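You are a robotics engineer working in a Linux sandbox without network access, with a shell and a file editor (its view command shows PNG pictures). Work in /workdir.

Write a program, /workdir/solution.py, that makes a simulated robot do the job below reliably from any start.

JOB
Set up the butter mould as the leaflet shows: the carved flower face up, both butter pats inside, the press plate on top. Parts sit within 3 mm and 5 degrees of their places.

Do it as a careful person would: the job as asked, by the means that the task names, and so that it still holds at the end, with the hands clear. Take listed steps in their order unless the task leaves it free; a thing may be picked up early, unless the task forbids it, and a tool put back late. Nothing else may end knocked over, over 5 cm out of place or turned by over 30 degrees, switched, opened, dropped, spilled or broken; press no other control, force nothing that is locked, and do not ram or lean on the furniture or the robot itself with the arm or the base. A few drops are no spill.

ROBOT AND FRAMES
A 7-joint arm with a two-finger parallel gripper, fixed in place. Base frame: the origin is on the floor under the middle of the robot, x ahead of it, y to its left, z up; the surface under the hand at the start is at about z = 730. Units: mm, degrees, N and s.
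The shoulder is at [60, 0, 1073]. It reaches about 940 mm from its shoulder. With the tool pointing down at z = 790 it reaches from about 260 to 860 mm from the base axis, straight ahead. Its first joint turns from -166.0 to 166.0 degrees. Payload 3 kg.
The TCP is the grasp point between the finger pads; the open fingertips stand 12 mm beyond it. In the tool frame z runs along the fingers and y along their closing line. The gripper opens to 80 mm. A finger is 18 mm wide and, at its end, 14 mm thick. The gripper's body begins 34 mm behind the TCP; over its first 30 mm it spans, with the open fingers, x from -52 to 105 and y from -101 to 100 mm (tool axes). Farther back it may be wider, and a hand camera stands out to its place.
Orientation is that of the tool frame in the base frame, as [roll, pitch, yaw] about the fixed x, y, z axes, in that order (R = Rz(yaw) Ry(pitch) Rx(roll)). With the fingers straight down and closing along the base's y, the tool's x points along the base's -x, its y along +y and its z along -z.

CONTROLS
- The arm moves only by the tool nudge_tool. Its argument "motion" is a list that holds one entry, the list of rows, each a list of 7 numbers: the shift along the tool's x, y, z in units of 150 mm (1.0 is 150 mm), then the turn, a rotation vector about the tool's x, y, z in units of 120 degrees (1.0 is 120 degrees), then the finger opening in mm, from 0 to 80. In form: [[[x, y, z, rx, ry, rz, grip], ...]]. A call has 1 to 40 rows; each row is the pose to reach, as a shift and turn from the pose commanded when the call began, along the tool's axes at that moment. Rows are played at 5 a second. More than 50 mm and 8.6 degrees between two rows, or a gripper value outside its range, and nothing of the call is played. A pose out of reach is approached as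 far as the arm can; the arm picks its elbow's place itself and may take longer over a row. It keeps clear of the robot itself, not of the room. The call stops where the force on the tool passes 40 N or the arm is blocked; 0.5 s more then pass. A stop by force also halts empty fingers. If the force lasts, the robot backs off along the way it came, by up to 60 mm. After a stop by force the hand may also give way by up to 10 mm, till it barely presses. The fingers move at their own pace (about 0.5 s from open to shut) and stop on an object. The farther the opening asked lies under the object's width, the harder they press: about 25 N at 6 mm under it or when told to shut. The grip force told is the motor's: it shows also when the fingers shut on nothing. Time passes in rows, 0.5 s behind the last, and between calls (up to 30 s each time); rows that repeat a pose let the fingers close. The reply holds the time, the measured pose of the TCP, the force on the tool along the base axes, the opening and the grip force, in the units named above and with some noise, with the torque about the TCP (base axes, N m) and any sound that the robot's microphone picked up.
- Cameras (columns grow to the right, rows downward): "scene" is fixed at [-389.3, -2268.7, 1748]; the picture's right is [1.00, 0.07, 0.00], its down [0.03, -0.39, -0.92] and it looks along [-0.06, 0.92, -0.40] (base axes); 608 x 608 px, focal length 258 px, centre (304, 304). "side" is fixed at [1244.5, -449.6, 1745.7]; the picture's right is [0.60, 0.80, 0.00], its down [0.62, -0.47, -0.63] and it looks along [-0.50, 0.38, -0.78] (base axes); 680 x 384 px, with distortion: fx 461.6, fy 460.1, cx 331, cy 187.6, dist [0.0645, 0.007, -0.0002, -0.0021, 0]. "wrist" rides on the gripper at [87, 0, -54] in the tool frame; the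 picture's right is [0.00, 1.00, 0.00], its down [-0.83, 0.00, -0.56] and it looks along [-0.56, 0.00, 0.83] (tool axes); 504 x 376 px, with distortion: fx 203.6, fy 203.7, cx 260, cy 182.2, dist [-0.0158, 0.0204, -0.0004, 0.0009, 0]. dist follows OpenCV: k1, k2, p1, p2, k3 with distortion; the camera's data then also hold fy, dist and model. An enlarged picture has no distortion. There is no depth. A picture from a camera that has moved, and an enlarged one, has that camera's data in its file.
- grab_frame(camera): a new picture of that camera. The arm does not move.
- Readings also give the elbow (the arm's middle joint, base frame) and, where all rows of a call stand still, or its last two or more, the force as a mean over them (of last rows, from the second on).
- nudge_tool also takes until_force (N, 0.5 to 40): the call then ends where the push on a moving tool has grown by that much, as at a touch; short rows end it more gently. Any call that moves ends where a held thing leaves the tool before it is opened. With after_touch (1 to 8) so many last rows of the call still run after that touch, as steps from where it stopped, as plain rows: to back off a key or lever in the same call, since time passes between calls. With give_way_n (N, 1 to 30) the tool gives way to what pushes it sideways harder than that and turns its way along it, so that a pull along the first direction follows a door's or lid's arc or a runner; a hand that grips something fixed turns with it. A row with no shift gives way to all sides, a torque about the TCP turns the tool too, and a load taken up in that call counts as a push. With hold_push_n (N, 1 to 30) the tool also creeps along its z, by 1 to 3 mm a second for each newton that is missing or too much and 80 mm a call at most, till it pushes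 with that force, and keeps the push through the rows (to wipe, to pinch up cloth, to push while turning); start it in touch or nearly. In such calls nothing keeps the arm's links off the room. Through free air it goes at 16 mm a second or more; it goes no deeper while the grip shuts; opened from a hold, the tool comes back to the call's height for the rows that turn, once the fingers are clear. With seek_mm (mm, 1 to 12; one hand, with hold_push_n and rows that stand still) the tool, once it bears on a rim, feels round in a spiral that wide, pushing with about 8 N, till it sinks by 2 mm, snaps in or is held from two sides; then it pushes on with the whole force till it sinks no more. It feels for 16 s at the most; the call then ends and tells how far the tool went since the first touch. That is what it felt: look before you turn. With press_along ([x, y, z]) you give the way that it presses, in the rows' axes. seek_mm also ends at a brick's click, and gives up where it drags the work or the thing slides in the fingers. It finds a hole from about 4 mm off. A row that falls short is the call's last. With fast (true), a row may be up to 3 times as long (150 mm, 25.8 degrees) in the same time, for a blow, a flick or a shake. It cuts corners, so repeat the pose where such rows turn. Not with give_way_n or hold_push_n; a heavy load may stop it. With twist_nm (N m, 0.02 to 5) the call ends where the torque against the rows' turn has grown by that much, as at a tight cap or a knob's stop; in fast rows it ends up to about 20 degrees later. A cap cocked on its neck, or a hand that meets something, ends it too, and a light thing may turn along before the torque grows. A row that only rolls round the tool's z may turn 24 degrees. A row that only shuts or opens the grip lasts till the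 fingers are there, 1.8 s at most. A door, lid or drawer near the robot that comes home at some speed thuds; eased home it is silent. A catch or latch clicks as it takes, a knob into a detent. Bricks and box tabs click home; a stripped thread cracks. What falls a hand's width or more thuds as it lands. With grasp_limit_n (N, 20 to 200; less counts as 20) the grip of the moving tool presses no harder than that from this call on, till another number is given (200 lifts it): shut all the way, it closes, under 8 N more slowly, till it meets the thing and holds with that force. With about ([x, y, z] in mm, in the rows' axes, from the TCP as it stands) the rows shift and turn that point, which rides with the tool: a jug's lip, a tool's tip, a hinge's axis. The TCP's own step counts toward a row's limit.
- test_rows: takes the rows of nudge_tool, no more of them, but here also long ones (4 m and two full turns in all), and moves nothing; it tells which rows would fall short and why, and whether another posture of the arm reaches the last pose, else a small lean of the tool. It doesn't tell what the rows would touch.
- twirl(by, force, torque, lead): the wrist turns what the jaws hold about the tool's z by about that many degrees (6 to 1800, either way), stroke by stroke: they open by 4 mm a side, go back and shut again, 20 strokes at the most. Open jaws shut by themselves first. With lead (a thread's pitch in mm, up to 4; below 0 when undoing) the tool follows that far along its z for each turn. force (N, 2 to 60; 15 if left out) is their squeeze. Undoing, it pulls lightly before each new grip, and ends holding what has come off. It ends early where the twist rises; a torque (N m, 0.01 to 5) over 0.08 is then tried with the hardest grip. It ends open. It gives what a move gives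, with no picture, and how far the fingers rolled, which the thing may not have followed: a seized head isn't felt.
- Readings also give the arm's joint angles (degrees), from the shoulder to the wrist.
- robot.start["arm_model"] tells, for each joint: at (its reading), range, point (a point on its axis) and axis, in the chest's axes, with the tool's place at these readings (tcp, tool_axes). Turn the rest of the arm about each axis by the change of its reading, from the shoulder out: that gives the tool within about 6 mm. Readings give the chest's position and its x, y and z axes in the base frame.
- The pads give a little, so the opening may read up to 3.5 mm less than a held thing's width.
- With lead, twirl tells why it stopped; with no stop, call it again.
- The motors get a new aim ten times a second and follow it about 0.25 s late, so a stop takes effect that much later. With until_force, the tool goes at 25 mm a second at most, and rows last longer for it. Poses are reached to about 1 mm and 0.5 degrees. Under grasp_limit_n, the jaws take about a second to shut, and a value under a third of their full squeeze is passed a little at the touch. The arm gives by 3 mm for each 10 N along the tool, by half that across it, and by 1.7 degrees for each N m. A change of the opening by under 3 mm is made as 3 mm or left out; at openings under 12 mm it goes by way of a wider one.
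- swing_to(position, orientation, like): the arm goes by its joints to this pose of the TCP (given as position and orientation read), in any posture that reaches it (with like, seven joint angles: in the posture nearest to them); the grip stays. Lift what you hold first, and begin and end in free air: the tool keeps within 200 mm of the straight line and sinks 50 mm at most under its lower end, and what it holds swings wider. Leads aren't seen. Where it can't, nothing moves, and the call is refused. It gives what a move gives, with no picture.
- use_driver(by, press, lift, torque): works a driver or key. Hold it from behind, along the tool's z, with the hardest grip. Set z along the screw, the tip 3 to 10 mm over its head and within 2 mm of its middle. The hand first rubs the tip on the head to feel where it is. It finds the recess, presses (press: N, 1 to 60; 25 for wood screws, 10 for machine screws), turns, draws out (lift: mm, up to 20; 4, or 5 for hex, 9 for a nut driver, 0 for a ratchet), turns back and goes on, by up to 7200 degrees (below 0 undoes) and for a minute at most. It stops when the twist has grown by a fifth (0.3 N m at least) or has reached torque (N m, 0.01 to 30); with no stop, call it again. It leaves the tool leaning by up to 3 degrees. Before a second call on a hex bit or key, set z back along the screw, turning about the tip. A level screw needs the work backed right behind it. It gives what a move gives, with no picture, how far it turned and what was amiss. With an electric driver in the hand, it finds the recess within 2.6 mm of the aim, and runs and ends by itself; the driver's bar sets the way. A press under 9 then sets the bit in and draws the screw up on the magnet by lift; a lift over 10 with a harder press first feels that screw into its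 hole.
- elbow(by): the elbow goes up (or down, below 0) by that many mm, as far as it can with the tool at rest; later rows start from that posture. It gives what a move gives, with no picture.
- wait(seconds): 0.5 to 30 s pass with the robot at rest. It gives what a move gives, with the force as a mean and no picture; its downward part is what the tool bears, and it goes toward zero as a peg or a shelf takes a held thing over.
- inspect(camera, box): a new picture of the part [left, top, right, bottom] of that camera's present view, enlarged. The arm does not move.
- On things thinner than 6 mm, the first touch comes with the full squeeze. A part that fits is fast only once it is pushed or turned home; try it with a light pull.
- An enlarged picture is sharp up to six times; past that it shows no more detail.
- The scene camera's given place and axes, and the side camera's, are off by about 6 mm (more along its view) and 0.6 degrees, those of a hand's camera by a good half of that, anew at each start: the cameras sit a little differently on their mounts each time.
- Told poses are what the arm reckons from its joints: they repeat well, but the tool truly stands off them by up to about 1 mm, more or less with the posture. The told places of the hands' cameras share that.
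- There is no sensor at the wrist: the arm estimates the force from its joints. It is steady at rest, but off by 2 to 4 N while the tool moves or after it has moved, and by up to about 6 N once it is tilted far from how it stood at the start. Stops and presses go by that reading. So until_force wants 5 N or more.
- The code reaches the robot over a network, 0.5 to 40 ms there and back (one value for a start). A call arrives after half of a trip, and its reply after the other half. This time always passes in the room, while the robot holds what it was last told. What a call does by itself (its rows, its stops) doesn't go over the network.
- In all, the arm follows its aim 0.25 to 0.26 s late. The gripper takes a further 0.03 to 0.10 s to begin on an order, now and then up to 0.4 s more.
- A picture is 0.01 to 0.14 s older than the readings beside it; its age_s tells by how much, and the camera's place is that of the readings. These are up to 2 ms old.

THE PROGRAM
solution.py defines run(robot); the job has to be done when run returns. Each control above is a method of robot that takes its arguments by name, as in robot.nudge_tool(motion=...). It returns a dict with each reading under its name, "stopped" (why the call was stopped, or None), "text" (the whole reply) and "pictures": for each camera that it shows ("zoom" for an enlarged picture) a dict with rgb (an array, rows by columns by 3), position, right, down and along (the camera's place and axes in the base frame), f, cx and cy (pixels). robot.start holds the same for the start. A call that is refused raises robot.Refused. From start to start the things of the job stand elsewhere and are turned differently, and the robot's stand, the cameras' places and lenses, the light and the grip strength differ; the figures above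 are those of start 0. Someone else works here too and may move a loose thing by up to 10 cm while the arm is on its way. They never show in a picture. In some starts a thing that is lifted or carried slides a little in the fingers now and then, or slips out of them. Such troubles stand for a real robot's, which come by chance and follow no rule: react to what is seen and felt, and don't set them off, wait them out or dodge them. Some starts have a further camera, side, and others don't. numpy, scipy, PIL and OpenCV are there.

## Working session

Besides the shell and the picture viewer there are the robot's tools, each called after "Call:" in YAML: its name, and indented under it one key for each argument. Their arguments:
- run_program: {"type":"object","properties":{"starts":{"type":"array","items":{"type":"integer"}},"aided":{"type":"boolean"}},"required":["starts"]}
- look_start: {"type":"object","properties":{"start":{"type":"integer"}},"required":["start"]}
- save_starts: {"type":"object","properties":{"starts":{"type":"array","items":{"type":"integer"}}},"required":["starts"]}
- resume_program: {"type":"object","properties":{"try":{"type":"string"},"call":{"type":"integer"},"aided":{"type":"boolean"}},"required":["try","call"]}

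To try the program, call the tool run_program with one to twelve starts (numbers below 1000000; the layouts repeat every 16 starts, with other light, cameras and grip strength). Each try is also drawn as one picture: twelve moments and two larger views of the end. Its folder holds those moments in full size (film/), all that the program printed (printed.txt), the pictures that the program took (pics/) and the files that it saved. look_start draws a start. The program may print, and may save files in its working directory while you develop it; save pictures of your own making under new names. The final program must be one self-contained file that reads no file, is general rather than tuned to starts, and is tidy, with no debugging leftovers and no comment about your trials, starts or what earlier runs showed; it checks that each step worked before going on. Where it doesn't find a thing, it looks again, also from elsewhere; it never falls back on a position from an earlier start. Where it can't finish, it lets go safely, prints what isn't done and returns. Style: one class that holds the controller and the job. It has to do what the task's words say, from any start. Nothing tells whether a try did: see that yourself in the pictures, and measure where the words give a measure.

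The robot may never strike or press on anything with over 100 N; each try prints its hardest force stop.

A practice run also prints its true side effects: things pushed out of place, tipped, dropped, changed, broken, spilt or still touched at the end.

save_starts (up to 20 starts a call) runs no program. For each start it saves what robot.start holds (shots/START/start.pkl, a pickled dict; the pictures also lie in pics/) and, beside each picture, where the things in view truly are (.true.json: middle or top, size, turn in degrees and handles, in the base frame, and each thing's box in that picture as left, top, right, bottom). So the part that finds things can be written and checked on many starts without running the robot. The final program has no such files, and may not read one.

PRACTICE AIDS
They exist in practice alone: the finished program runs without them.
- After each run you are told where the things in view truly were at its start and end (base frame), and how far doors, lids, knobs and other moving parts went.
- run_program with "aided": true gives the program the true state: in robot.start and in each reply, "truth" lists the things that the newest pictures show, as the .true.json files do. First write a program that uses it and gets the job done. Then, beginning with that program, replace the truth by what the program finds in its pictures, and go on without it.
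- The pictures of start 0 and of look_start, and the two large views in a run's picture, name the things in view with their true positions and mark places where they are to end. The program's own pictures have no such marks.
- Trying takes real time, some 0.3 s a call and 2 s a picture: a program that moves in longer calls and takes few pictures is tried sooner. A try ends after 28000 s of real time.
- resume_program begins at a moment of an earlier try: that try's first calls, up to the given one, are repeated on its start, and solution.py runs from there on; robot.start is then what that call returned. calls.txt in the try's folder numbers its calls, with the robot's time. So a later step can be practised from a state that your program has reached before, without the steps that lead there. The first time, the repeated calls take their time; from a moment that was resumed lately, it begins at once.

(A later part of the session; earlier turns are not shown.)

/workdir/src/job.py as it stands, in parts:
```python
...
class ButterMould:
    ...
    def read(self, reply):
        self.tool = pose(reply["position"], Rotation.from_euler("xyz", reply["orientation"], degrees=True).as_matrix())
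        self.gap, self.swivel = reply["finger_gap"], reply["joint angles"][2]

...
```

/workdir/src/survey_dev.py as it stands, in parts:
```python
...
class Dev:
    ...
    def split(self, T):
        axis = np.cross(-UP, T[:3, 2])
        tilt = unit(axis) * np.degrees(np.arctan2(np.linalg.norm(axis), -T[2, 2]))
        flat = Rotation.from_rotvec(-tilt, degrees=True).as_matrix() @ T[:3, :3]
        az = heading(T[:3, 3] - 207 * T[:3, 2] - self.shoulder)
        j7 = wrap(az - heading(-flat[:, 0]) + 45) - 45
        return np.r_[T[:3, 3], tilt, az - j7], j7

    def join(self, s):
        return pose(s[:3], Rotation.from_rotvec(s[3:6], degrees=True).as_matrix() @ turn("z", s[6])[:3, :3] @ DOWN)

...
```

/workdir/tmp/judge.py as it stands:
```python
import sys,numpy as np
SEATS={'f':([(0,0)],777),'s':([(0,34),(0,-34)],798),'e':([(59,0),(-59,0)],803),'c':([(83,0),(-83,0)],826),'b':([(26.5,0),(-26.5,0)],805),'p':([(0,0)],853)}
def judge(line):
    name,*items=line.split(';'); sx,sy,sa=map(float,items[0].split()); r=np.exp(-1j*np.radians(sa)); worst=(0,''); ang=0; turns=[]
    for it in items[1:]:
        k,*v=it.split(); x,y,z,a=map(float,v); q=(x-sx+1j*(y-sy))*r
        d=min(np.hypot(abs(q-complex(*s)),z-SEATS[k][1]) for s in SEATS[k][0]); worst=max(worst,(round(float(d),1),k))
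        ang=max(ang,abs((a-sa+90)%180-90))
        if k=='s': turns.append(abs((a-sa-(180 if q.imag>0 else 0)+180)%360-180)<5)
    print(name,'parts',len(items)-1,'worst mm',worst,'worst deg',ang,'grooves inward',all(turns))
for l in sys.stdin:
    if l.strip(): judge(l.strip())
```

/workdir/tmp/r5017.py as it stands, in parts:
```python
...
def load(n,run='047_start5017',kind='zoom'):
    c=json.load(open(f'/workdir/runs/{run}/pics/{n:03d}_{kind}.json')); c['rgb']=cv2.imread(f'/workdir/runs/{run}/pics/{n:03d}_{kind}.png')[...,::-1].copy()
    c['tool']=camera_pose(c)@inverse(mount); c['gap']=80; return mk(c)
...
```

View /workdir/tmp/a.png

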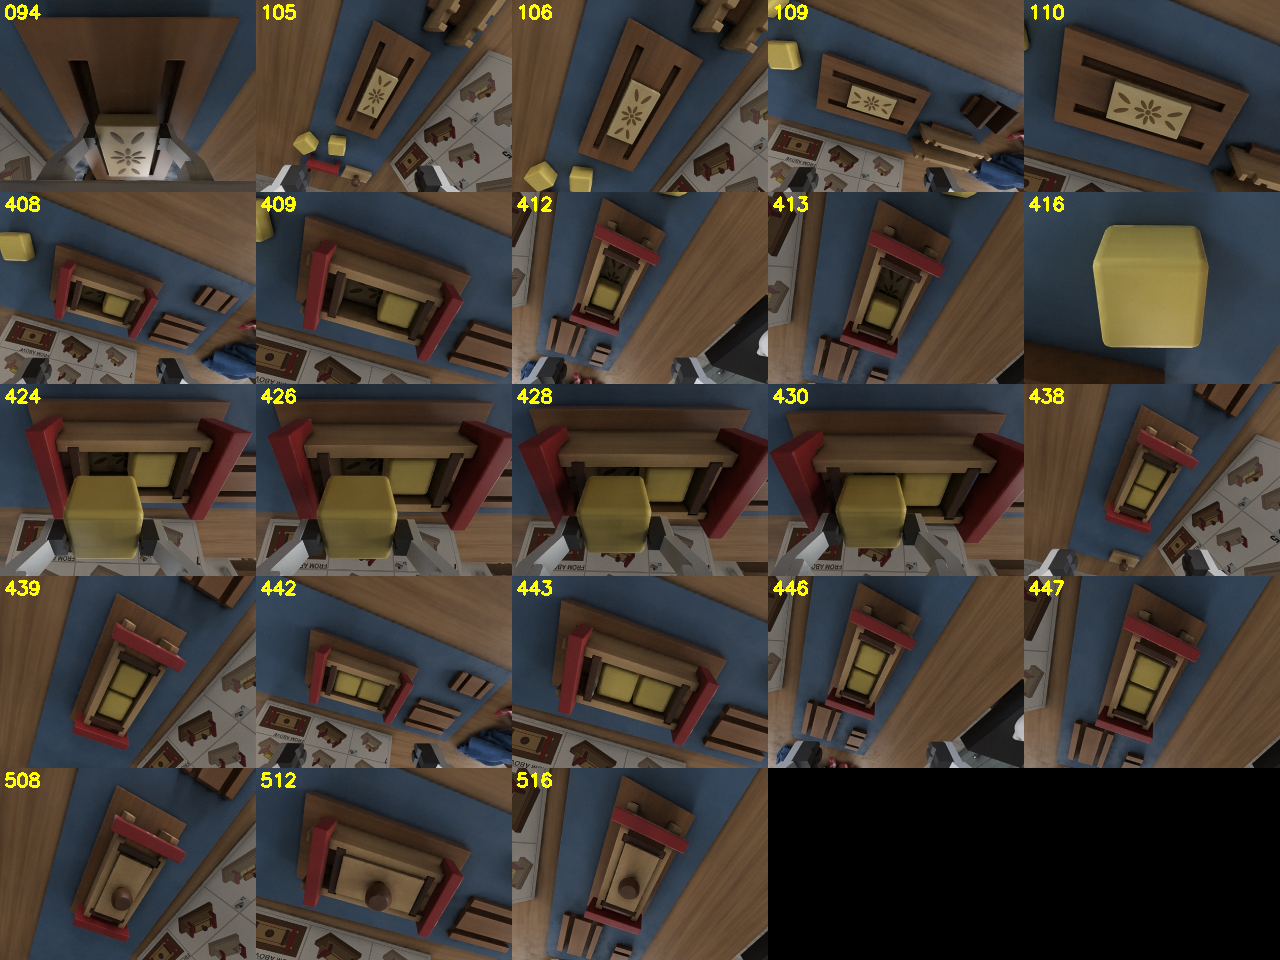

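Call:
run_program:
  starts: [6007,6008,6009,6010,6011,6012,6013,6014,6015]

```text
start 6007: the program ran to its end; ended at 751 s after 434 calls; force stops 0; side effects: none; picture: runs/052_start6007/film.png
truly, at the start (base frame, mm): carved flower plate middle [755.0, -39.0, 747.0], turned -180.0 degrees; grooved side board middle [687.0, 395.0, 780.0], turned -90.0 degrees; dark end board middle [585.0, 458.0, 775.0], turned -90.0 degrees; red clamp middle [510.0, -124.0, 761.0], turned -120.0 degrees; butter pat middle [483.0, -38.0, 751.0], turned -139.0 degrees; grooved side board middle [743.0, 395.0, 780.0], turned -90.0 degrees; dark end board middle [585.0, 402.0, 775.0], turned -90.0 degrees; red clamp middle [578.0, -244.0, 761.0], turned -139.0 degrees; butter pat middle [615.0, -158.0, 761.0], turned -84.0 degrees; knobbed press plate middle [736.0, -222.0, 767.0], turned 171.0 degrees; butter mould sole middle [650.0, 140.0, 758.0], turned -90.0 degrees; blue work board middle [660.0, 140.0, 743.0], turned -90.0 degrees
truly, at the end (base frame, mm): carved flower plate middle [650.0, 141.0, 777.0], turned -90.0 degrees; grooved side board middle [684.0, 139.0, 798.0], turned 90.0 degrees; dark end board middle [649.0, 80.0, 803.0], turned -90.0 degrees; red clamp middle [650.0, 223.0, 826.0], turned -90.0 degrees; butter pat middle [650.0, 166.0, 805.0], turned -90.0 degrees; grooved side board middle [615.0, 140.0, 798.0], turned -90.0 degrees; dark end board middle [649.0, 199.0, 803.0], turned -90.0 degrees; red clamp middle [650.0, 57.0, 826.0], turned -90.0 degrees; butter pat middle [650.0, 115.0, 805.0], turned -90.0 degrees; knobbed press plate middle [648.0, 139.0, 853.0], turned -90.0 degrees; butter mould sole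 middle [650.0, 140.0, 758.0], turned -90.0 degrees; blue work board middle [660.0, 140.0, 743.0], turned -90.0 degrees; butter mould leaflet middle [937.0, 135.0, 863.0], turned -90.0 degrees
truly, parts that move: pink tartlet box lid turns from 90 (shut) to 0 (open) degrees: 0 at the start, 0 to 0 on the way, 0 at the end
The butter mould is set up.

start 6008: the program ran to its end; ended at 837 s after 487 calls; force stops 0; side effects: none; picture: runs/052_start6008/film.png
truly, at the start (base frame, mm): carved flower plate middle [647.0, 470.0, 747.0], turned -45.0 degrees; grooved side board middle [277.0, 765.0, 780.0], turned -45.0 degrees; dark end board middle [161.0, 738.0, 775.0], turned -45.0 degrees; red clamp middle [608.0, 311.0, 766.0], turned -45.0 degrees; butter pat middle [443.0, 311.0, 751.0], turned 175.0 degrees; grooved side board middle [317.0, 805.0, 780.0], turned -45.0 degrees; dark end board middle [200.0, 698.0, 775.0], turned -45.0 degrees; red clamp middle [662.0, 249.0, 761.0], turned 96.0 degrees; butter pat middle [590.0, 407.0, 761.0], turned -45.0 degrees; knobbed press plate middle [780.0, 407.0, 767.0], turned -74.0 degrees; butter mould sole middle [431.0, 559.0, 758.0], turned -45.0 degrees
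truly, at the end (base frame, mm): carved flower plate middle [431.0, 559.0, 777.0], turned -45.0 degrees; grooved side board middle [406.0, 535.0, 798.0], turned -45.0 degrees; dark end board middle [388.0, 601.0, 803.0], turned -45.0 degrees; red clamp middle [371.0, 618.0, 826.0], turned -45.0 degrees; butter pat middle [449.0, 541.0, 805.0], turned 135.0 degrees; grooved side board middle [455.0, 583.0, 798.0], turned 135.0 degrees; dark end board middle [472.0, 517.0, 803.0], turned -45.0 degrees; red clamp middle [489.0, 500.0, 826.0], turned 135.0 degrees; butter pat middle [411.0, 578.0, 805.0], turned -45.0 degrees; knobbed press plate middle [429.0, 558.0, 853.0], turned -45.0 degrees; butter mould sole middle [431.0, 559.0, 758.0], turned -45.0 degrees; blue work board middle [438.0, 566.0, 743.0], turned -45.0 degrees; butter mould leaflet middle [645.0, 734.0, 863.0], turned -43.0 degrees
Setback: the press plate does not sit in its place.
The butter mould is set up.

start 6009: the program ran to its end; ended at 839 s after 492 calls; force stops 0; side effects: none; picture: runs/052_start6009/film.png
truly, at the start (base frame, mm): carved flower plate middle [755.0, -185.0, 747.0], turned 91.0 degrees; grooved side board middle [687.0, 295.0, 780.0], turned -90.0 degrees; dark end board middle [585.0, 358.0, 775.0], turned -90.0 degrees; red clamp middle [485.0, -112.0, 756.0], turned -5.0 degrees; butter pat middle [573.0, -136.0, 761.0], turned 94.0 degrees; grooved side board middle [743.0, 295.0, 780.0], turned -90.0 degrees; dark end board middle [585.0, 302.0, 775.0], turned -90.0 degrees; red clamp middle [600.0, -310.0, 766.0], turned -90.0 degrees; butter pat middle [655.0, -180.0, 761.0], turned -90.0 degrees; knobbed press plate middle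 [780.0, -338.0, 767.0], turned 150.0 degrees
truly, at the end (base frame, mm): carved flower plate middle [651.0, 41.0, 777.0], turned -90.0 degrees; grooved side board middle [684.0, 41.0, 798.0], turned 90.0 degrees; dark end board middle [650.0, 100.0, 803.0], turned -90.0 degrees; red clamp middle [649.0, -42.0, 826.0], turned 90.0 degrees; butter pat middle [650.0, 15.0, 805.0], turned 90.0 degrees; grooved side board middle [616.0, 41.0, 798.0], turned -90.0 degrees; dark end board middle [649.0, -19.0, 803.0], turned -90.0 degrees; red clamp middle [651.0, 124.0, 826.0], turned -90.0 degrees; butter pat middle [650.0, 68.0, 805.0], turned -90.0 degrees; knobbed press plate middle [650.0, 39.0, 853.0], turned -90.0 degrees; butter mould sole middle [650.0, 40.0, 758.0], turned -90.0 degrees; blue work board middle [660.0, 40.0, 743.0], turned -90.0 degrees; butter mould leaflet middle [926.0, 24.0, 863.0], turned -91.0 degrees
Setback: the butter pat does not sit in its place.
The butter mould is set up.

start 6010: the program ran to its end; ended at 776 s after 444 calls; force stops 0; side effects: none; picture: runs/052_start6010/film.png
truly, at the start (base frame, mm): carved flower plate middle [787.0, -18.0, 747.0], turned 88.0 degrees; grooved side board middle [687.0, 345.0, 780.0], turned -90.0 degrees; dark end board middle [585.0, 408.0, 775.0], turned -90.0 degrees; red clamp middle [597.0, -184.0, 766.0], turned 94.0 degrees; butter pat middle [524.0, -58.0, 761.0], turned 82.0 degrees; grooved side board middle [743.0, 345.0, 780.0], turned -90.0 degrees; dark end board middle [585.0, 352.0, 775.0], turned -90.0 degrees; red clamp middle [613.0, -300.0, 761.0], turned -171.0 degrees; butter pat middle [722.0, -161.0, 761.0], turned -1.0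 degrees; knobbed press plate middle [732.0, -282.0, 767.0], turned 169.0 degrees; butter mould sole middle [650.0, 90.0, 758.0], turned -90.0 degrees; blue work board middle [660.0, 90.0, 743.0], turned -90.0 degrees
truly, at the end (base frame, mm): carved flower plate middle [650.0, 90.0, 777.0], turned 90.0 degrees; grooved side board middle [684.0, 91.0, 798.0], turned 90.0 degrees; dark end board middle [649.0, 150.0, 803.0], turned -90.0 degrees; red clamp middle [650.0, 174.0, 826.0], turned 90.0 degrees; butter pat middle [651.0, 64.0, 805.0], turned 90.0 degrees; grooved side board middle [616.0, 91.0, 798.0], turned -90.0 degrees; dark end board middle [649.0, 32.0, 803.0], turned -90.0 degrees; red clamp middle [649.0, 8.0, 826.0], turned -90.0 degrees; butter pat middle [649.0, 117.0, 805.0], turned 90.0 degrees; knobbed press plate middle [649.0, 90.0, 853.0], turned -90.0 degrees; butter mould sole middle [650.0, 90.0, 758.0], turned -90.0 degrees; blue work board middle [660.0, 90.0, 743.0], turned -90.0 degrees; butter mould leaflet middle [933.0, 91.0, 863.0], turned -90.0 degrees
The butter mould is set up.

start 6011: the program ran to its end; ended at 782 s after 457 calls; force stops 0; side effects: none; picture: runs/052_start6011/film.png
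truly, at the start (base frame, mm): carved flower plate middle [669.0, 515.0, 747.0], turned -55.0 degrees; grooved side board middle [312.0, 730.0, 780.0], turned -45.0 degrees; dark end board middle [196.0, 702.0, 775.0], turned -45.0 degrees; red clamp middle [581.0, 239.0, 761.0], turned 145.0 degrees; butter pat middle [537.0, 307.0, 761.0], turned -157.0 degrees; grooved side board middle [352.0, 769.0, 780.0], turned -45.0 degrees; dark end board middle [235.0, 663.0, 775.0], turned -45.0 degrees; red clamp middle [703.0, 213.0, 761.0], turned 172.0 degrees; butter pat middle [590.0, 375.0, 761.0], turned 121.0 degrees; knobbed press plate middle [781.0, 291.0, 766.0], turned -70.0 degrees; butter mould sole middle [466.0, 523.0, 758.0], turned -45.0 degrees; blue work board middle [474.0, 531.0, 743.0], turned -45.0 degrees
truly, at the end (base frame, mm): carved flower plate middle [467.0, 523.0, 777.0], turned -45.0 degrees; grooved side board middle [442.0, 499.0, 798.0], turned -45.0 degrees; dark end board middle [424.0, 565.0, 803.0], turned -45.0 degrees; red clamp middle [525.0, 466.0, 826.0], turned 135.0 degrees; butter pat middle [485.0, 505.0, 805.0], turned 135.0 degrees; grooved side board middle [490.0, 548.0, 798.0], turned 135.0 degrees; dark end board middle [507.0, 482.0, 803.0], turned -45.0 degrees; red clamp middle [407.0, 583.0, 826.0], turned 135.0 degrees; butter pat middle [448.0, 542.0, 805.0], turned 135.0 degrees; knobbed press plate middle [465.0, 523.0, 853.0], turned -45.0 degrees; butter mould sole middle [467.0, 523.0, 758.0], turned -45.0 degrees; blue work board middle [474.0, 531.0, 743.0], turned -45.0 degrees; butter mould leaflet middle [682.0, 711.0, 863.0], turned -45.0 degrees
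The butter mould is set up.

start 6012: the program ran to its end; ended at 752 s after 444 calls; force stops 0; side effects: none; picture: runs/052_start6012/film.png
truly, at the start (base frame, mm): carved flower plate middle [735.0, -109.0, 747.0], turned -104.0 degrees; grooved side board middle [687.0, 345.0, 780.0], turned -90.0 degrees; dark end board middle [585.0, 408.0, 775.0], turned -90.0 degrees; red clamp middle [477.0, -129.0, 756.0], turned 148.0 degrees; butter pat middle [570.0, -130.0, 761.0], turned -90.0 degrees; grooved side board middle [743.0, 345.0, 780.0], turned -90.0 degrees; dark end board middle [585.0, 352.0, 775.0], turned -90.0 degrees; red clamp middle [552.0, -290.0, 756.0], turned -106.0 degrees; butter pat middle [655.0, -130.0, 761.0], turned -90.0 degrees; knobbed press plate middle [789.0, -282.0, 767.0], turned -115.0 degrees; breakfast tray middle [485.0, -200.0, 580.0], turned -90.0 degrees; butter mould sole middle [650.0, 90.0, 758.0], turned -90.0 degrees
truly, at the end (base frame, mm): carved flower plate middle [650.0, 88.0, 777.0], turned -90.0 degrees; grooved side board middle [684.0, 90.0, 798.0], turned 90.0 degrees; dark end board middle [649.0, 30.0, 803.0], turned -90.0 degrees; red clamp middle [649.0, 172.0, 826.0], turned 90.0 degrees; butter pat middle [650.0, 63.0, 805.0], turned -90.0 degrees; grooved side board middle [615.0, 89.0, 798.0], turned -90.0 degrees; dark end board middle [649.0, 148.0, 803.0], turned -90.0 degrees; red clamp middle [650.0, 6.0, 826.0], turned -89.0 degrees; butter pat middle [650.0, 116.0, 805.0], turned -90.0 degrees; knobbed press plate middle [649.0, 89.0, 853.0], turned -90.0 degrees; butter mould sole middle [650.0, 89.0, 758.0], turned -90.0 degrees; blue work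 board middle [660.0, 90.0, 743.0], turned -90.0 degrees; butter mould leaflet middle [938.0, 61.0, 863.0], turned -89.0 degrees
The butter mould is set up.

start 6013: the program ran to its end; ended at 774 s after 440 calls; force stops 0; side effects: none; picture: runs/052_start6013/film.png
truly, at the start (base frame, mm): carved flower plate middle [667.0, -92.0, 747.0], turned 160.0 degrees; grooved side board middle [687.0, 345.0, 780.0], turned -90.0 degrees; dark end board middle [585.0, 408.0, 775.0], turned -90.0 degrees; red clamp middle [508.0, -104.0, 756.0], turned 178.0 degrees; butter pat middle [570.0, -130.0, 761.0], turned -90.0 degrees; grooved side board middle [743.0, 345.0, 780.0], turned -90.0 degrees; dark end board middle [585.0, 352.0, 775.0], turned -90.0 degrees; red clamp middle [609.0, -284.0, 761.0], turned -113.0 degrees; butter pat middle [665.0, -206.0, 761.0], turned -167.0 degrees; knobbed press plate middle [813.0, -289.0, 765.0], turned 167.0 degrees
truly, at the end (base frame, mm): carved flower plate middle [650.0, 91.0, 777.0], turned -90.0 degrees; grooved side board middle [684.0, 91.0, 798.0], turned 90.0 degrees; dark end board middle [649.0, 32.0, 803.0], turned -90.0 degrees; red clamp middle [649.0, 174.0, 826.0], turned -90.0 degrees; butter pat middle [650.0, 64.0, 805.0], turned -90.0 degrees; grooved side board middle [615.0, 91.0, 798.0], turned -90.0 degrees; dark end board middle [649.0, 150.0, 803.0], turned -90.0 degrees; red clamp middle [649.0, 8.0, 826.0], turned -90.0 degrees; butter pat middle [650.0, 117.0, 805.0], turned -90.0 degrees; knobbed press plate middle [649.0, 91.0, 853.0], turned -90.0 degrees; butter mould sole middle [650.0, 90.0, 758.0], turned -90.0 degrees; blue work board middle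 [660.0, 90.0, 743.0], turned -90.0 degrees; butter mould leaflet middle [936.0, 76.0, 863.0], turned -90.0 degrees
The butter mould is set up.

start 6014: the program ran to its end; ended at 866 s after 501 calls; force stops 1, the hardest at 40 N; side effects: none; picture: runs/052_start6014/film.png
truly, at the start (base frame, mm): carved flower plate middle [511.0, 657.0, 747.0], turned 138.0 degrees; grooved side board middle [242.0, 800.0, 780.0], turned -45.0 degrees; dark end board middle [125.0, 773.0, 775.0], turned -45.0 degrees; red clamp middle [573.0, 346.0, 766.0], turned -45.0 degrees; butter pat middle [466.0, 351.0, 761.0], turned 144.0 degrees; grooved side board middle [281.0, 840.0, 780.0], turned -45.0 degrees; dark end board middle [165.0, 733.0, 775.0], turned -45.0 degrees; red clamp middle [608.0, 311.0, 766.0], turned -45.0 degrees; butter pat middle [535.0, 465.0, 761.0], turned -70.0 degrees; knobbed press plate middle [764.0, 431.0, 767.0], turned -159.0 degrees
truly, at the end (base frame, mm): carved flower plate middle [396.0, 594.0, 777.0], turned 135.0 degrees; grooved side board middle [420.0, 617.0, 798.0], turned 135.0 degrees; dark end board middle [353.0, 634.0, 803.0], turned -45.0 degrees; red clamp middle [454.0, 534.0, 826.0], turned -45.0 degrees; butter pat middle [413.0, 575.0, 805.0], turned 135.0 degrees; grooved side board middle [372.0, 569.0, 798.0], turned -45.0 degrees; dark end board middle [437.0, 550.0, 803.0], turned -45.0 degrees; red clamp middle [337.0, 652.0, 826.0], turned -45.0 degrees; butter pat middle [377.0, 612.0, 805.0], turned -45.0 degrees; knobbed press plate middle [397.0, 592.0, 853.0], turned -45.0 degrees; butter mould sole middle [395.0, 593.0, 758.0], turned -45.0 degrees; blue work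 board middle [403.0, 601.0, 743.0], turned -45.0 degrees; butter mould leaflet middle [604.0, 771.0, 863.0], turned -45.0 degrees
Setback: the arm was stopped: stopped in row 3: the force on the tool passed its limit at 40 N (the readings are from after the stop); the commanded pose is now the measured one.
Setback: the butter pat does not sit in its place.
The butter mould is set up.

start 6015: the program ran to its end; ended at 818 s after 483 calls; force stops 0; side effects: none; picture: runs/052_start6015/film.png
truly, at the start (base frame, mm): carved flower plate middle [782.0, -38.0, 747.0], turned 107.0 degrees; grooved side board middle [687.0, 395.0, 780.0], turned -90.0 degrees; dark end board middle [585.0, 458.0, 775.0], turned -90.0 degrees; red clamp middle [493.0, -164.0, 756.0], turned 161.0 degrees; butter pat middle [542.0, -59.0, 761.0], turned 81.0 degrees; grooved side board middle [743.0, 395.0, 780.0], turned -90.0 degrees; dark end board middle [585.0, 402.0, 775.0], turned -90.0 degrees; red clamp middle [624.0, -233.0, 766.0], turned -99.0 degrees; butter pat middle [655.0, -80.0, 761.0], turned -90.0 degrees; knobbed press plate middle [750.0, -224.0, 767.0], turned 55.0 degrees; breakfast tray middle [485.0, -150.0, 580.0], turned -90.0 degrees
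truly, at the end (base frame, mm): carved flower plate middle [651.0, 140.0, 777.0], turned 90.0 degrees; grooved side board middle [684.0, 141.0, 798.0], turned 90.0 degrees; dark end board middle [649.0, 81.0, 803.0], turned -90.0 degrees; red clamp middle [649.0, 224.0, 826.0], turned 90.0 degrees; butter pat middle [649.0, 114.0, 805.0], turned 90.0 degrees; grooved side board middle [615.0, 140.0, 798.0], turned -90.0 degrees; dark end board middle [649.0, 200.0, 803.0], turned -90.0 degrees; red clamp middle [650.0, 58.0, 826.0], turned -90.0 degrees; butter pat middle [650.0, 167.0, 805.0], turned -90.0 degrees; knobbed press plate middle [649.0, 139.0, 853.0], turned 90.0 degrees; butter mould sole middle [650.0, 140.0, 758.0], turned -90.0 degrees; blue work board middle [660.0, 140.0, 743.0], turned -90.0 degrees; butter mould leaflet middle [935.0, 120.0, 863.0], turned -90.0 degrees
Setback: the butter pat does not sit in its place.
The butter mould is set up.
```

```bash
cd /workdir && python3 tmp/judge.py <<'E'
6007;650 140 -90;f 650 141 777 -90;s 684 139 798 90;e 649 80 803 -90;c 650 223 826 -90;b 650 166 805 -90;s 615 140 798 -90;e 649 199 803 -90;c 650 57 826 -90;b 650 115 805 -90;p 648 139 853 -90
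6008;431 559 -45;f 431 559 777 -45;s 406 535 798 -45;e 388 601 803 -45;c 371 618 826 -45;b 449 541 805 135;s 455 583 798 135;e 472 517 803 -45;c 489 500 826 135;b 411 578 805 -45;p 429 558 853 -45
6009;650 40 -90;f 651 41 777 -90;s 684 41 798 90;e 650 100 803 -90;c 649 -42 826 90;b 650 15 805 90;s 616 41 798 -90;e 649 -19 803 -90;c 651 124 826 -90;b 650 68 805 -90;p 650 39 853 -90
6010;650 90 -90;f 650 90 777 90;s 684 91 798 90;e 649 150 803 -90;c 650 174 826 90;b 651 64 805 90;s 616 91 798 -90;e 649 32 803 -90;c 649 8 826 -90;b 649 117 805 90;p 649 90 853 -90
6011;467 523 -45;f 467 523 777 -45;s 442 499 798 -45;e 424 565 803 -45;c 525 466 826 135;b 485 505 805 135;s 490 548 798 135;e 507 482 803 -45;c 407 583 826 135;b 448 542 805 135;p 465 523 853 -45
6012;650 89 -90;f 650 88 777 -90;s 684 90 798 90;e 649 30 803 -90;c 649 172 826 90;b 650 63 805 -90;s 615 89 798 -90;e 649 148 803 -90;c 650 6 826 -89;b 650 116 805 -90;p 649 89 853 -90
6013;650 90 -90;f 650 91 777 -90;s 684 91 798 90;e 649 32 803 -90;c 649 174 826 -90;b 650 64 805 -90;s 615 91 798 -90;e 649 150 803 -90;c 649 8 826 -90;b 650 117 805 -90;p 649 91 853 -90
6014;395 593 -45;f 396 594 777 135;s 420 617 798 135;e 353 634 803 -45;c 454 534 826 -45;b 413 575 805 135;s 372 569 798 -45;e 437 550 803 -45;c 337 652 826 -45;b 377 612 805 -45;p 397 592 853 -45
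6015;650 140 -90;f 651 140 777 90;s 684 141 798 90;e 649 81 803 -90;c 649 224 826 90;b 649 114 805 90;s 615 140 798 -90;e 649 200 803 -90;c 650 58 826 -90;b 650 167 805 -90;p 649 139 853 90
E
python3 - <<'E'
import glob,json,numpy as np
run='/workdir/runs/052_start6014'
L=[l.split() for l in open(run+'/calls.txt')]
print([l for l in L if len(l)>4][:5])
f=sorted(glob.glob(run+'/pics/*_zoom.json'),key=lambda x:int(x.split('/')[-1].split('_')[0]))
ins=[l for l in L if l[3]=='inspect']
print(' '.join(f"{i}:c{c[0]}:z{json.load(open(x))['position'][2]:.0f}" for i,(x,c) in enumerate(zip(f,ins)) if i>18))
E
```

```text
6007 parts 10 worst mm (2.2, 'p') worst deg 0 grooves inward True
6008 parts 10 worst mm (2.2, 'p') worst deg 0 grooves inward True
6009 parts 10 worst mm (1.5, 'b') worst deg 0 grooves inward True
6010 parts 10 worst mm (1.4, 'e') worst deg 0 grooves inward True
6011 parts 10 worst mm (2.0, 'p') worst deg 0 grooves inward True
6012 parts 10 worst mm (1.0, 's') worst deg 1.0 grooves inward True
6013 parts 10 worst mm (1.4, 's') worst deg 0 grooves inward True
6014 parts 10 worst mm (2.2, 'p') worst deg 0 grooves inward True
6015 parts 10 worst mm (1.4, 'p') worst deg 0 grooves inward True
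[]
19:c59:z1084 20:c62:z837 21:c72:z1083 22:c73:z1083 23:c76:z1083 24:c77:z1083 25:c80:z1084 26:c81:z1084 27:c85:z838 28:c94:z860 29:c97:z862 30:c103:z880 31:c105:z868 32:c107:z846 33:c110:z839 34:c118:z1083 35:c119:z1083 36:c122:z1084 37:c123:z1084 38:c126:z1084 39:c127:z1084 40:c130:z955 41:c138:z998 42:c140:z939 43:c142:z924 44:c147:z906 45:c157:z1084 46:c158:z1084 47:c161:z1084 48:c162:z1084 49:c165:z1084 50:c166:z1084 51:c169:z876 52:c176:z909 53:c178:z846 54:c180:z830 55:c185:z826 56:c194:z1084 57:c195:z1084 58:c198:z1084 59:c199:z1084 60:c202:z1083 61:c203:z1083 62:c206:z916 63:c212:z964 64:c214:z964 65:c216:z949 66:c221:z925 67:c223:z920 68:c225:z900 69:c227:z882 70:c235:z1084 71:c236:z1084 72:c239:z1084 73:c240:z1084 74:c243:z1084 75:c244:z1084 76:c247:z915 77:c253:z964 78:c255:z964 79:c257:z950 80:c262:z925 81:c264:z920 82:c266:z901 83:c268:z882 84:c276:z1083 85:c277:z1083 86:c280:z1083 87:c281:z1083 88:c284:z1083 89:c285:z1083 90:c289:z900 91:c295:z969 92:c297:z969 93:c299:z954 94:c307:z914 95:c315:z1084 96:c316:z1084 97:c319:z1084 98:c320:z1084 99:c323:z1084 100:c324:z1084 101:c327:z899 102:c334:z985 103:c336:z967 104:c338:z954 105:c346:z914 106:c354:z1083 107:c355:z1083 108:c358:z1084 109:c359:z1084 110:c362:z1084 111:c363:z1084 112:c366:z890 113:c372:z964 114:c374:z949 115:c376:z934 116:c378:z924 117:c385:z1084 118:c386:z1084 119:c389:z1084 120:c390:z1084 121:c393:z1084 122:c394:z1084 123:c399:z1084 124:c400:z1084 125:c403:z1084 126:c404:z1084 127:c407:z1083 128:c408:z1083 129:c411:z935 130:c418:z957 131:c422:z1084 132:c423:z1084 133:c426:z1084 134:c427:z1084 135:c430:z1084 136:c431:z1084 137:c434:z889 138:c440:z964 139:c442:z949 140:c444:z935 141:c446:z926 142:c453:z1084 143:c454:z1084 144:c457:z1083 145:c458:z1084 146:c461:z1084 147:c462:z1084 148:c466:z877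 149:c473:z944 150:c475:z927 151:c477:z910 152:c481:z901 153:c490:z1084 154:c491:z1084 155:c494:z1084 156:c495:z1084 157:c498:z1084 158:c499:z1084
```

View /workdir/runs/052_start6014/film.png

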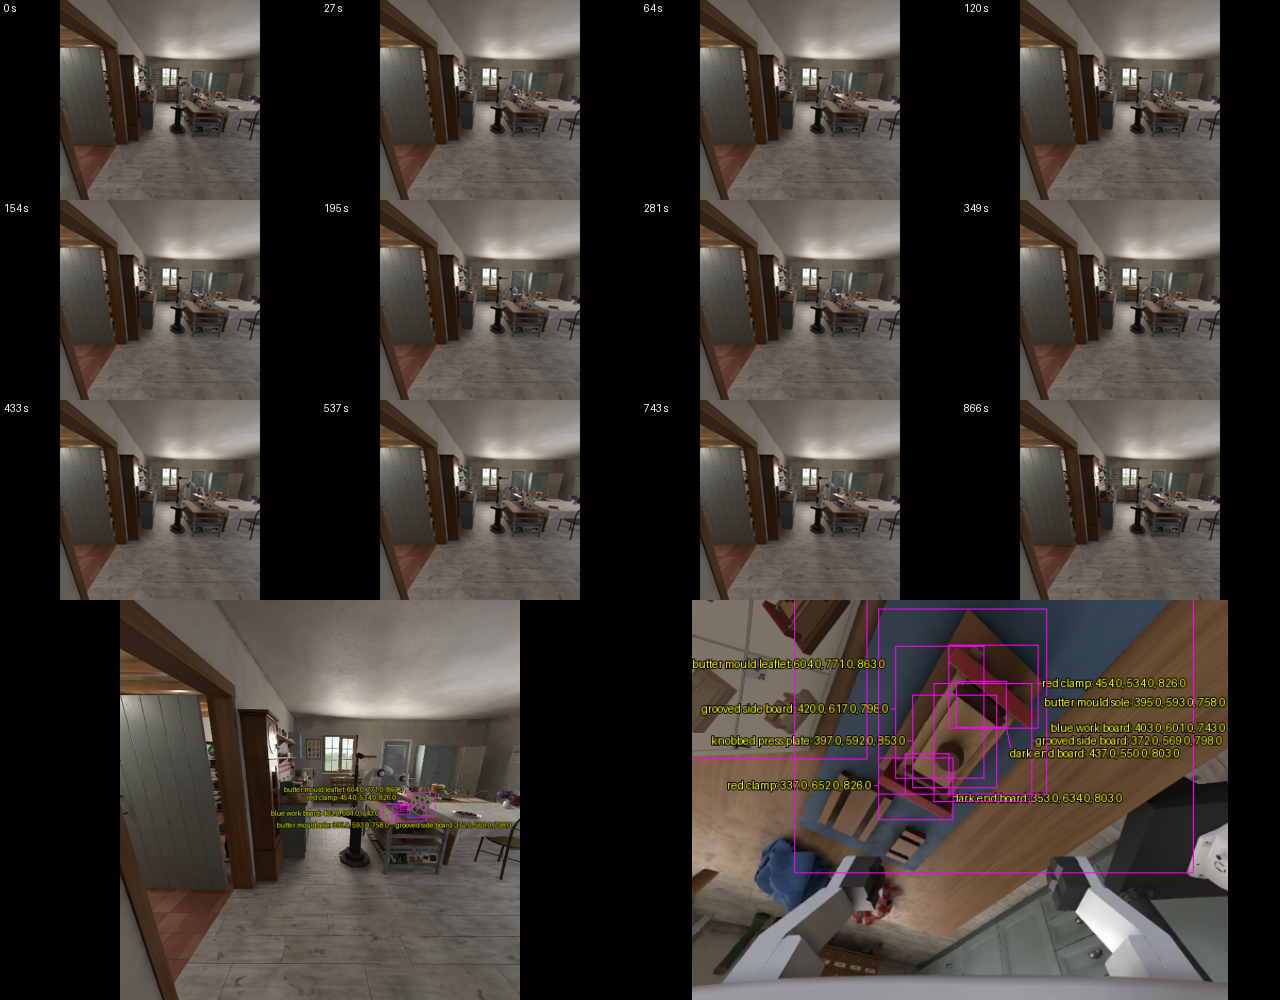

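```bash
cd /workdir && sed -n 58,92p runs/052_start6014/calls.txt | awk '{printf "%s:%s:%s ", $1,$2,$4}'; python3 - <<'E'
import glob,cv2,json,numpy as np
f=sorted(glob.glob('/workdir/runs/052_start6014/pics/*_zoom.png'),key=lambda x:int(x.split('/')[-1].split('_')[0]))
k=[9,11,20,21,23,27]
for i in (20,27): print(open(f[i].replace('png','json')).read())
ims=[cv2.putText(cv2.resize(cv2.imread(f[i]),(504,376)),str(i),(4,18),0,0.6,(0,255,255),2) for i in k]
cv2.imwrite('/workdir/tmp/a.png',np.vstack([np.hstack(ims[:3]),np.hstack(ims[3:])]))
E
grep -n -m1 -A22 "> pick flower" runs/045_start4030/log.txt | cut -c1-230
```

```text
58:85.7:nudge_tool 59:85.7:inspect 60:119.8:nudge_tool 61:121.8:nudge_tool 62:121.8:inspect 63:124.2:nudge_tool 64:126.5:nudge_tool 65:128.2:nudge_tool 66:129.2:nudge_tool 67:130.7:nudge_tool 68:134.2:nudge_tool 69:137.2:nudge_tool 70:138.1:elbow 71:139.0:nudge_tool 72:139.0:inspect 73:139.0:inspect 74:142.3:nudge_tool 75:143.2:nudge_tool 76:143.2:inspect 77:143.3:inspect 78:146.8:nudge_tool 79:147.7:nudge_tool 80:147.7:inspect 81:147.7:inspect 82:154.2:nudge_tool 83:155.2:elbow 84:157.2:nudge_tool 85:157.3:inspect 86:159.7:nudge_tool 87:161.9:nudge_tool 88:164.2:nudge_tool 89:166.1:nudge_tool 90:169.4:nudge_tool 91:172.5:nudge_tool 92:174.0:nudge_tool {"position": [451.9, 588.8, 837.4], "right": [-0.7382, 0.6746, -0.0029], "down": [0.4391, 0.4837, 0.7571], "along": [0.5121, 0.5575, -0.6533], "f": 415.3, "cx": 256.4, "cy": 233.2, "age_s": 0.04}
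{"position": [451.0, 589.3, 837.8], "right": [-0.7353, 0.6778, 0.0011], "down": [0.4431, 0.4794, 0.7575], "along": [0.5129, 0.5575, -0.6528], "f": 417.4, "cx": 261.6, "cy": 231.5, "age_s": 0.042}
223:> pick flower   t=180 call=96 cpu=125
224-    play 8 [221.86 108.54  96.01] err [-0.6   0.51  0.3 ] gap=79.9 g=0.0 F=[0.4, -1.3, -0.6] str=681 J=[49, 58, -12, 65, 12, 59, -74] 
225-    play 5 u [222.18 108.99  69.11] err [-0.51  0.01  0.16] gap=79.9 g=0.1 F=[1.2, 0.0, -0.7] str=683 J=[49, 60, -11, 64, 12, 57, -74] 
226-      fit#105 flower v [31] [217.1  111.76   1.13  -0.13  -0.36 -24.11] d [ 0.68  0.37  0.88 -0.13 -0.34 -0.02] s=0.99 e=0.05 n=127
227-      fit#106 flower v [31] [216.47 112.05   0.25   0.05  -0.05 -24.14] d [-0.65 -0.01  0.01 -0.    0.   -0.03] s=1.00 e=0.17 n=110
228-< plan cost=3.09 grip=[  7.   0.  14.   0.   0. 180.] w=54 open=78.0 rel=66 target=[-0.  0. 30.  0.  0. -0.]
229-    play 4 [222.18 108.99  69.11] err [-0.36  0.01  0.11] gap=79.9 g=0.1 F=[1.1, 0.1, -0.7] str=683 J=[49, 60, -11, 64, 12, 57, -74] 
230-    play 11 u [222.94 109.87  14.11] err [-0.19 -0.68  0.15] gap=79.9 g=0.0 F=[1.0, -1.9, -2.8] str=688 J=[48, 67, -10, 61, 11, 53, -74] 
231-    play 8 [222.87 109.66  14.11] err [-0.11 -0.25  0.1 ] gap=53.4 g=38.3 F=[1.0, -2.0, -2.7] str=688 J=[48, 67, -10, 61, 11, 53, -74] 
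232-    play 5 [222.71 109.79  32.51] err [-0.27 -0.25 -0.33] gap=53.4 g=39.6 F=[0.2, -0.2, -3.1] str=685 J=[48, 64, -10, 62, 11, 54, -74] 
233-< pick gap=53.4 at [627.62 520.41 739.45   0.     0.   -68.94]
234-> insert  0 t=216 call=103 cpu=125
235-    play 13 [ 6.46  0.2  86.21] err [-0.36 -0.2  -0.25] gap=53.4 g=39.5 F=[0.9, 0.1, -1.4] str=593 J=[66, 41, -6, 96, 6, 43, -79] 
236-      fit#107 flower v [32] [ 0.09  0.08 72.57 -0.12 -0.03 -0.14] d [ 0.47 -0.14  0.21 -0.16 -0.07 -0.04] s=0.98 e=0.15 n=110
237-      fit#108 flower v [32] [ 0.14  0.08 72.6  -0.13 -0.04 -0.14] d [ 0.51 -0.14  0.23 -0.17 -0.09 -0.04] s=0.98 e=0.15 n=110
238-      fit#109 mould v [32] d [ 0.37  0.36  0.36 -0.   -0.01 -0.01] s=0.99 e=0.09 n=114
239-< see_work seat [ 0.  0. 30.  0.  0. -0.] grip [   6.38    0.1    13.63   -0.27    0.26 -179.96]
240-    play 2 u [ 6.55  0.53 75.58] err [ 0.17 -0.43  0.05] gap=53.4 g=39.5 F=[2.4, 0.4, -1.2] str=595 J=[65, 42, -6, 96, 6, 42, -79] 
241-      fit#110 flower v [33] [ 0.32  0.27 62.23 -0.29 -0.02 -0.19] d [ 0.16 -0.15  0.27 -0.13 -0.05  0.04] s=0.97 e=0.13 n=110
242-      fit#111 flower v [33] [ 0.34  0.27 62.24 -0.29 -0.03 -0.19] d [ 0.18 -0.15  0.28 -0.13 -0.06  0.04] s=0.97 e=0.13 n=110
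243-      fit#112 mould v [33] d [ 0.05 -0.02  0.55 -0.01 -0.01 -0.01] s=0.99 e=0.08 n=115
244-< see_work seat [-0.  0. 30.  0. -0.  0.] grip [   6.23    0.21   13.35   -0.36    0.46 -180.  ]
245-    play 4 u [ 6.42  0.62 52.5 ] err [ 0.19 -0.41 -0.14] gap=53.4 g=39.2 F=[2.3, 0.6, -0.2] str=596 J=[65, 45, -5, 95, 6, 40, -79] 
```

View /workdir/tmp/a.png

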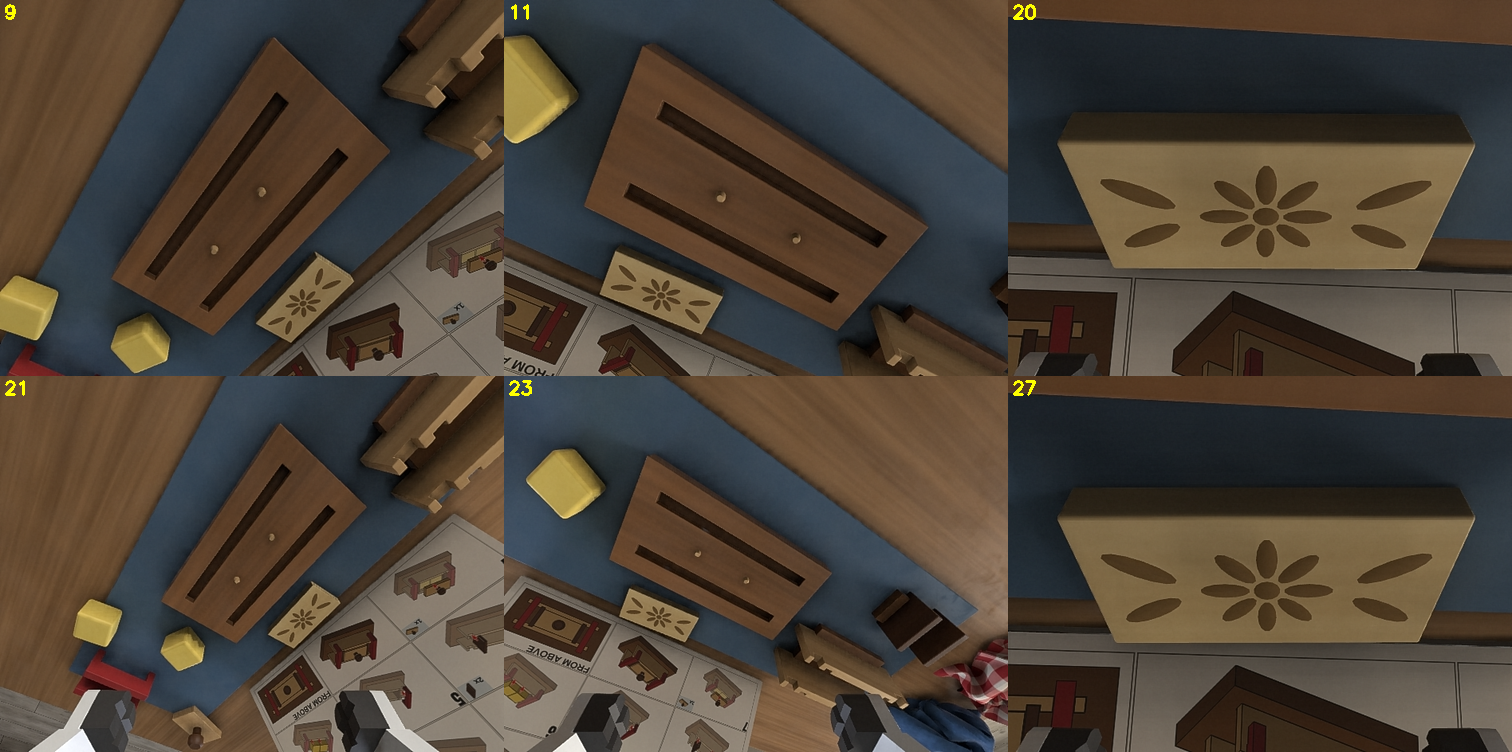

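```bash
cd /workdir && for r in 045_start4030 042_start4014; do echo == $r; grep -m1 -A16 "> slide" runs/$r/log.txt | grep play | cut -c1-200; done; grep -l "passed its limit" runs/*/printed.txt runs/*/log.txt 2>/dev/null; sed -n 60,92p runs/047_start5022/calls.txt | awk '{printf "%s:%s:%s ", $1,$2,substr($4,1,1)}'; echo; sed -n 85,96p runs/052_start6014/calls.txt | awk '{printf "%s:%s:%s ", $1,$2,substr($4,1,1)}'
```

```text
== 045_start4030
    play 16 [ 37.77 130.74 101.23] err [ 0.93 -0.89  0.85] gap=79.9 g=0.0 F=[0.5, -1.2, -0.4] str=666 J=[69, 57, -18, 71, 20, 40, -1] 
    play 6 u [ 36.95 130.93  68.54] err [ 0.61 -0.19  0.33] gap=79.9 g=0.0 F=[0.8, -0.3, 0.5] str=669 J=[68, 61, -18, 70, 20, 38, -1] 
    play 4 [ 37.02 131.    68.54] err [ 0.36 -0.21  0.25] gap=50.0 g=0.0 F=[0.9, -0.2, 0.4] str=669 J=[68, 61, -18, 69, 20, 38, -1] 
    play 7 u [ 37.1  132.26  30.04] err [-0.15  0.68  0.43] gap=50.0 g=0.1 F=[0.7, 0.9, -0.6] str=677 J=[67, 66, -17, 66, 20, 36, 0] 
    play 5 u [ 37.31 131.77  28.34] err [-0.38  0.49 -2.4 ] gap=50.0 g=0.1 F=[1.5, 0.5, -0.5] str=676 J=[67, 66, -17, 66, 20, 35, 0] stopped in row 6: the force on the tool changed by as much a
    play 6 p h [ 37.31 132.2   28.14] err [-0.11  0.47  0.24] gap=50.0 g=0.0 F=[-0.9, -3.4, 7.6] str=676 J=[67, 66, -16, 66, 20, 35, -1] 
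    play 13 p h [132.47 126.55  27.9 ] err [-2.11 -0.88  0.61] gap=50.0 g=0.1 F=[2.1, 1.6, 6.5] str=661 J=[64, 63, -20, 73, 22, 33, 7] 
    play 12 p h [220.2  118.46  27.49] err [0.45 4.52 0.01] gap=49.3 g=0.1 F=[-3.2, 5.7, 7.6] str=655 J=[61, 63, -24, 75, 24, 33, 15] 
    play 4 [224.34 116.73  41.57] err [ 1.18 -4.43  5.79] gap=50.0 g=0.0 F=[1.0, -1.8, -1.5] str=651 J=[61, 61, -24, 77, 23, 34, 15] 
    play 4 [224.58 116.44  90.97] err [ 0.31 -0.16  0.54] gap=79.9 g=0.1 F=[0.4, -1.6, -1.3] str=645 J=[62, 55, -25, 79, 22, 37, 15] 
== 042_start4014
    play 16 [ 37.48 131.97 102.39] err [-0.55 -0.44 -0.13] gap=80.0 g=0.1 F=[-1.9, -0.8, -2.5] str=666 J=[69, 58, -19, 71, 20, 40, -1] 
    play 6 u [ 37.2  131.32  68.7 ] err [ 0.17 -0.19  0.12] gap=80.0 g=0.1 F=[-0.4, -0.1, -1.2] str=669 J=[68, 61, -18, 69, 20, 37, -1] 
    play 4 [ 37.13 131.39  68.8 ] err [ 0.02 -0.07  0.01] gap=50.0 g=0.0 F=[0.9, -0.9, -1.1] str=670 J=[68, 61, -18, 69, 20, 38, -1] 
    play 7 u [ 37.27 131.16  30.29] err [ 0.47 -0.27 -0.2 ] gap=50.0 g=0.0 F=[-1.1, 0.3, -0.8] str=676 J=[67, 66, -17, 66, 20, 36, 0] 
    play 6 p h [ 37.05 131.37  28.1 ] err [ 0.83 -0.07  2.  ] gap=50.0 g=0.1 F=[-0.1, 0.1, -1.1] str=676 J=[67, 66, -16, 66, 20, 35, 0] stopped in row 4: the force on the tool passed its limit at 
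    play 4 [ 36.98 131.44  28.1 ] err [-0.07  0.07  0.02] gap=58.0 g=0.2 F=[-0.1, 0.5, -1.9] str=676 J=[67, 66, -16, 66, 20, 35, 0] 
    play 14 [ 36.45 132.   159.8 ] err [-0.48  0.8   0.44] gap=58.0 g=0.2 F=[0.4, -0.9, -2.7] str=664 J=[68, 52, -18, 72, 16, 44, 1] 
runs/006_start2/printed.txt
runs/024_start10/printed.txt
runs/031_start25/printed.txt
runs/033_start18/printed.txt
runs/037_start3013/printed.txt
runs/038_start3012/printed.txt
runs/038_start3013/printed.txt
runs/038_start3018/printed.txt
runs/042_start4014/printed.txt
runs/052_start6014/printed.txt
runs/024_start10/log.txt
runs/028_start21/log.txt
runs/031_start25/log.txt
runs/033_start18/log.txt
runs/038_start3012/log.txt
runs/038_start3013/log.txt
runs/038_start3018/log.txt
runs/042_start4014/log.txt
60:90.4:n 61:90.4:i 62:124.5:n 63:126.6:n 64:126.6:i 65:129.0:n 66:131.3:n 67:133.0:n 68:135.0:n 69:138.3:n 70:141.5:n 71:143.0:n 72:144.6:n 73:144.6:i 74:149.1:n 75:151.2:n 76:151.2:i 77:153.1:n 78:156.1:n 79:158.8:n 80:160.6:n 81:164.1:n 82:164.2:i 83:165.4:n 84:165.5:i 85:167.2:n 86:167.3:i 87:172.1:n 88:173.9:n 89:173.9:i 90:175.0:n 91:176.8:n 92:178.5:n 
85:157.3:i 86:159.7:n 87:161.9:n 88:164.2:n 89:166.1:n 90:169.4:n 91:172.5:n 92:174.0:n 93:175.5:n 94:175.6:i 95:180.2:n 96:182.2:n 
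```

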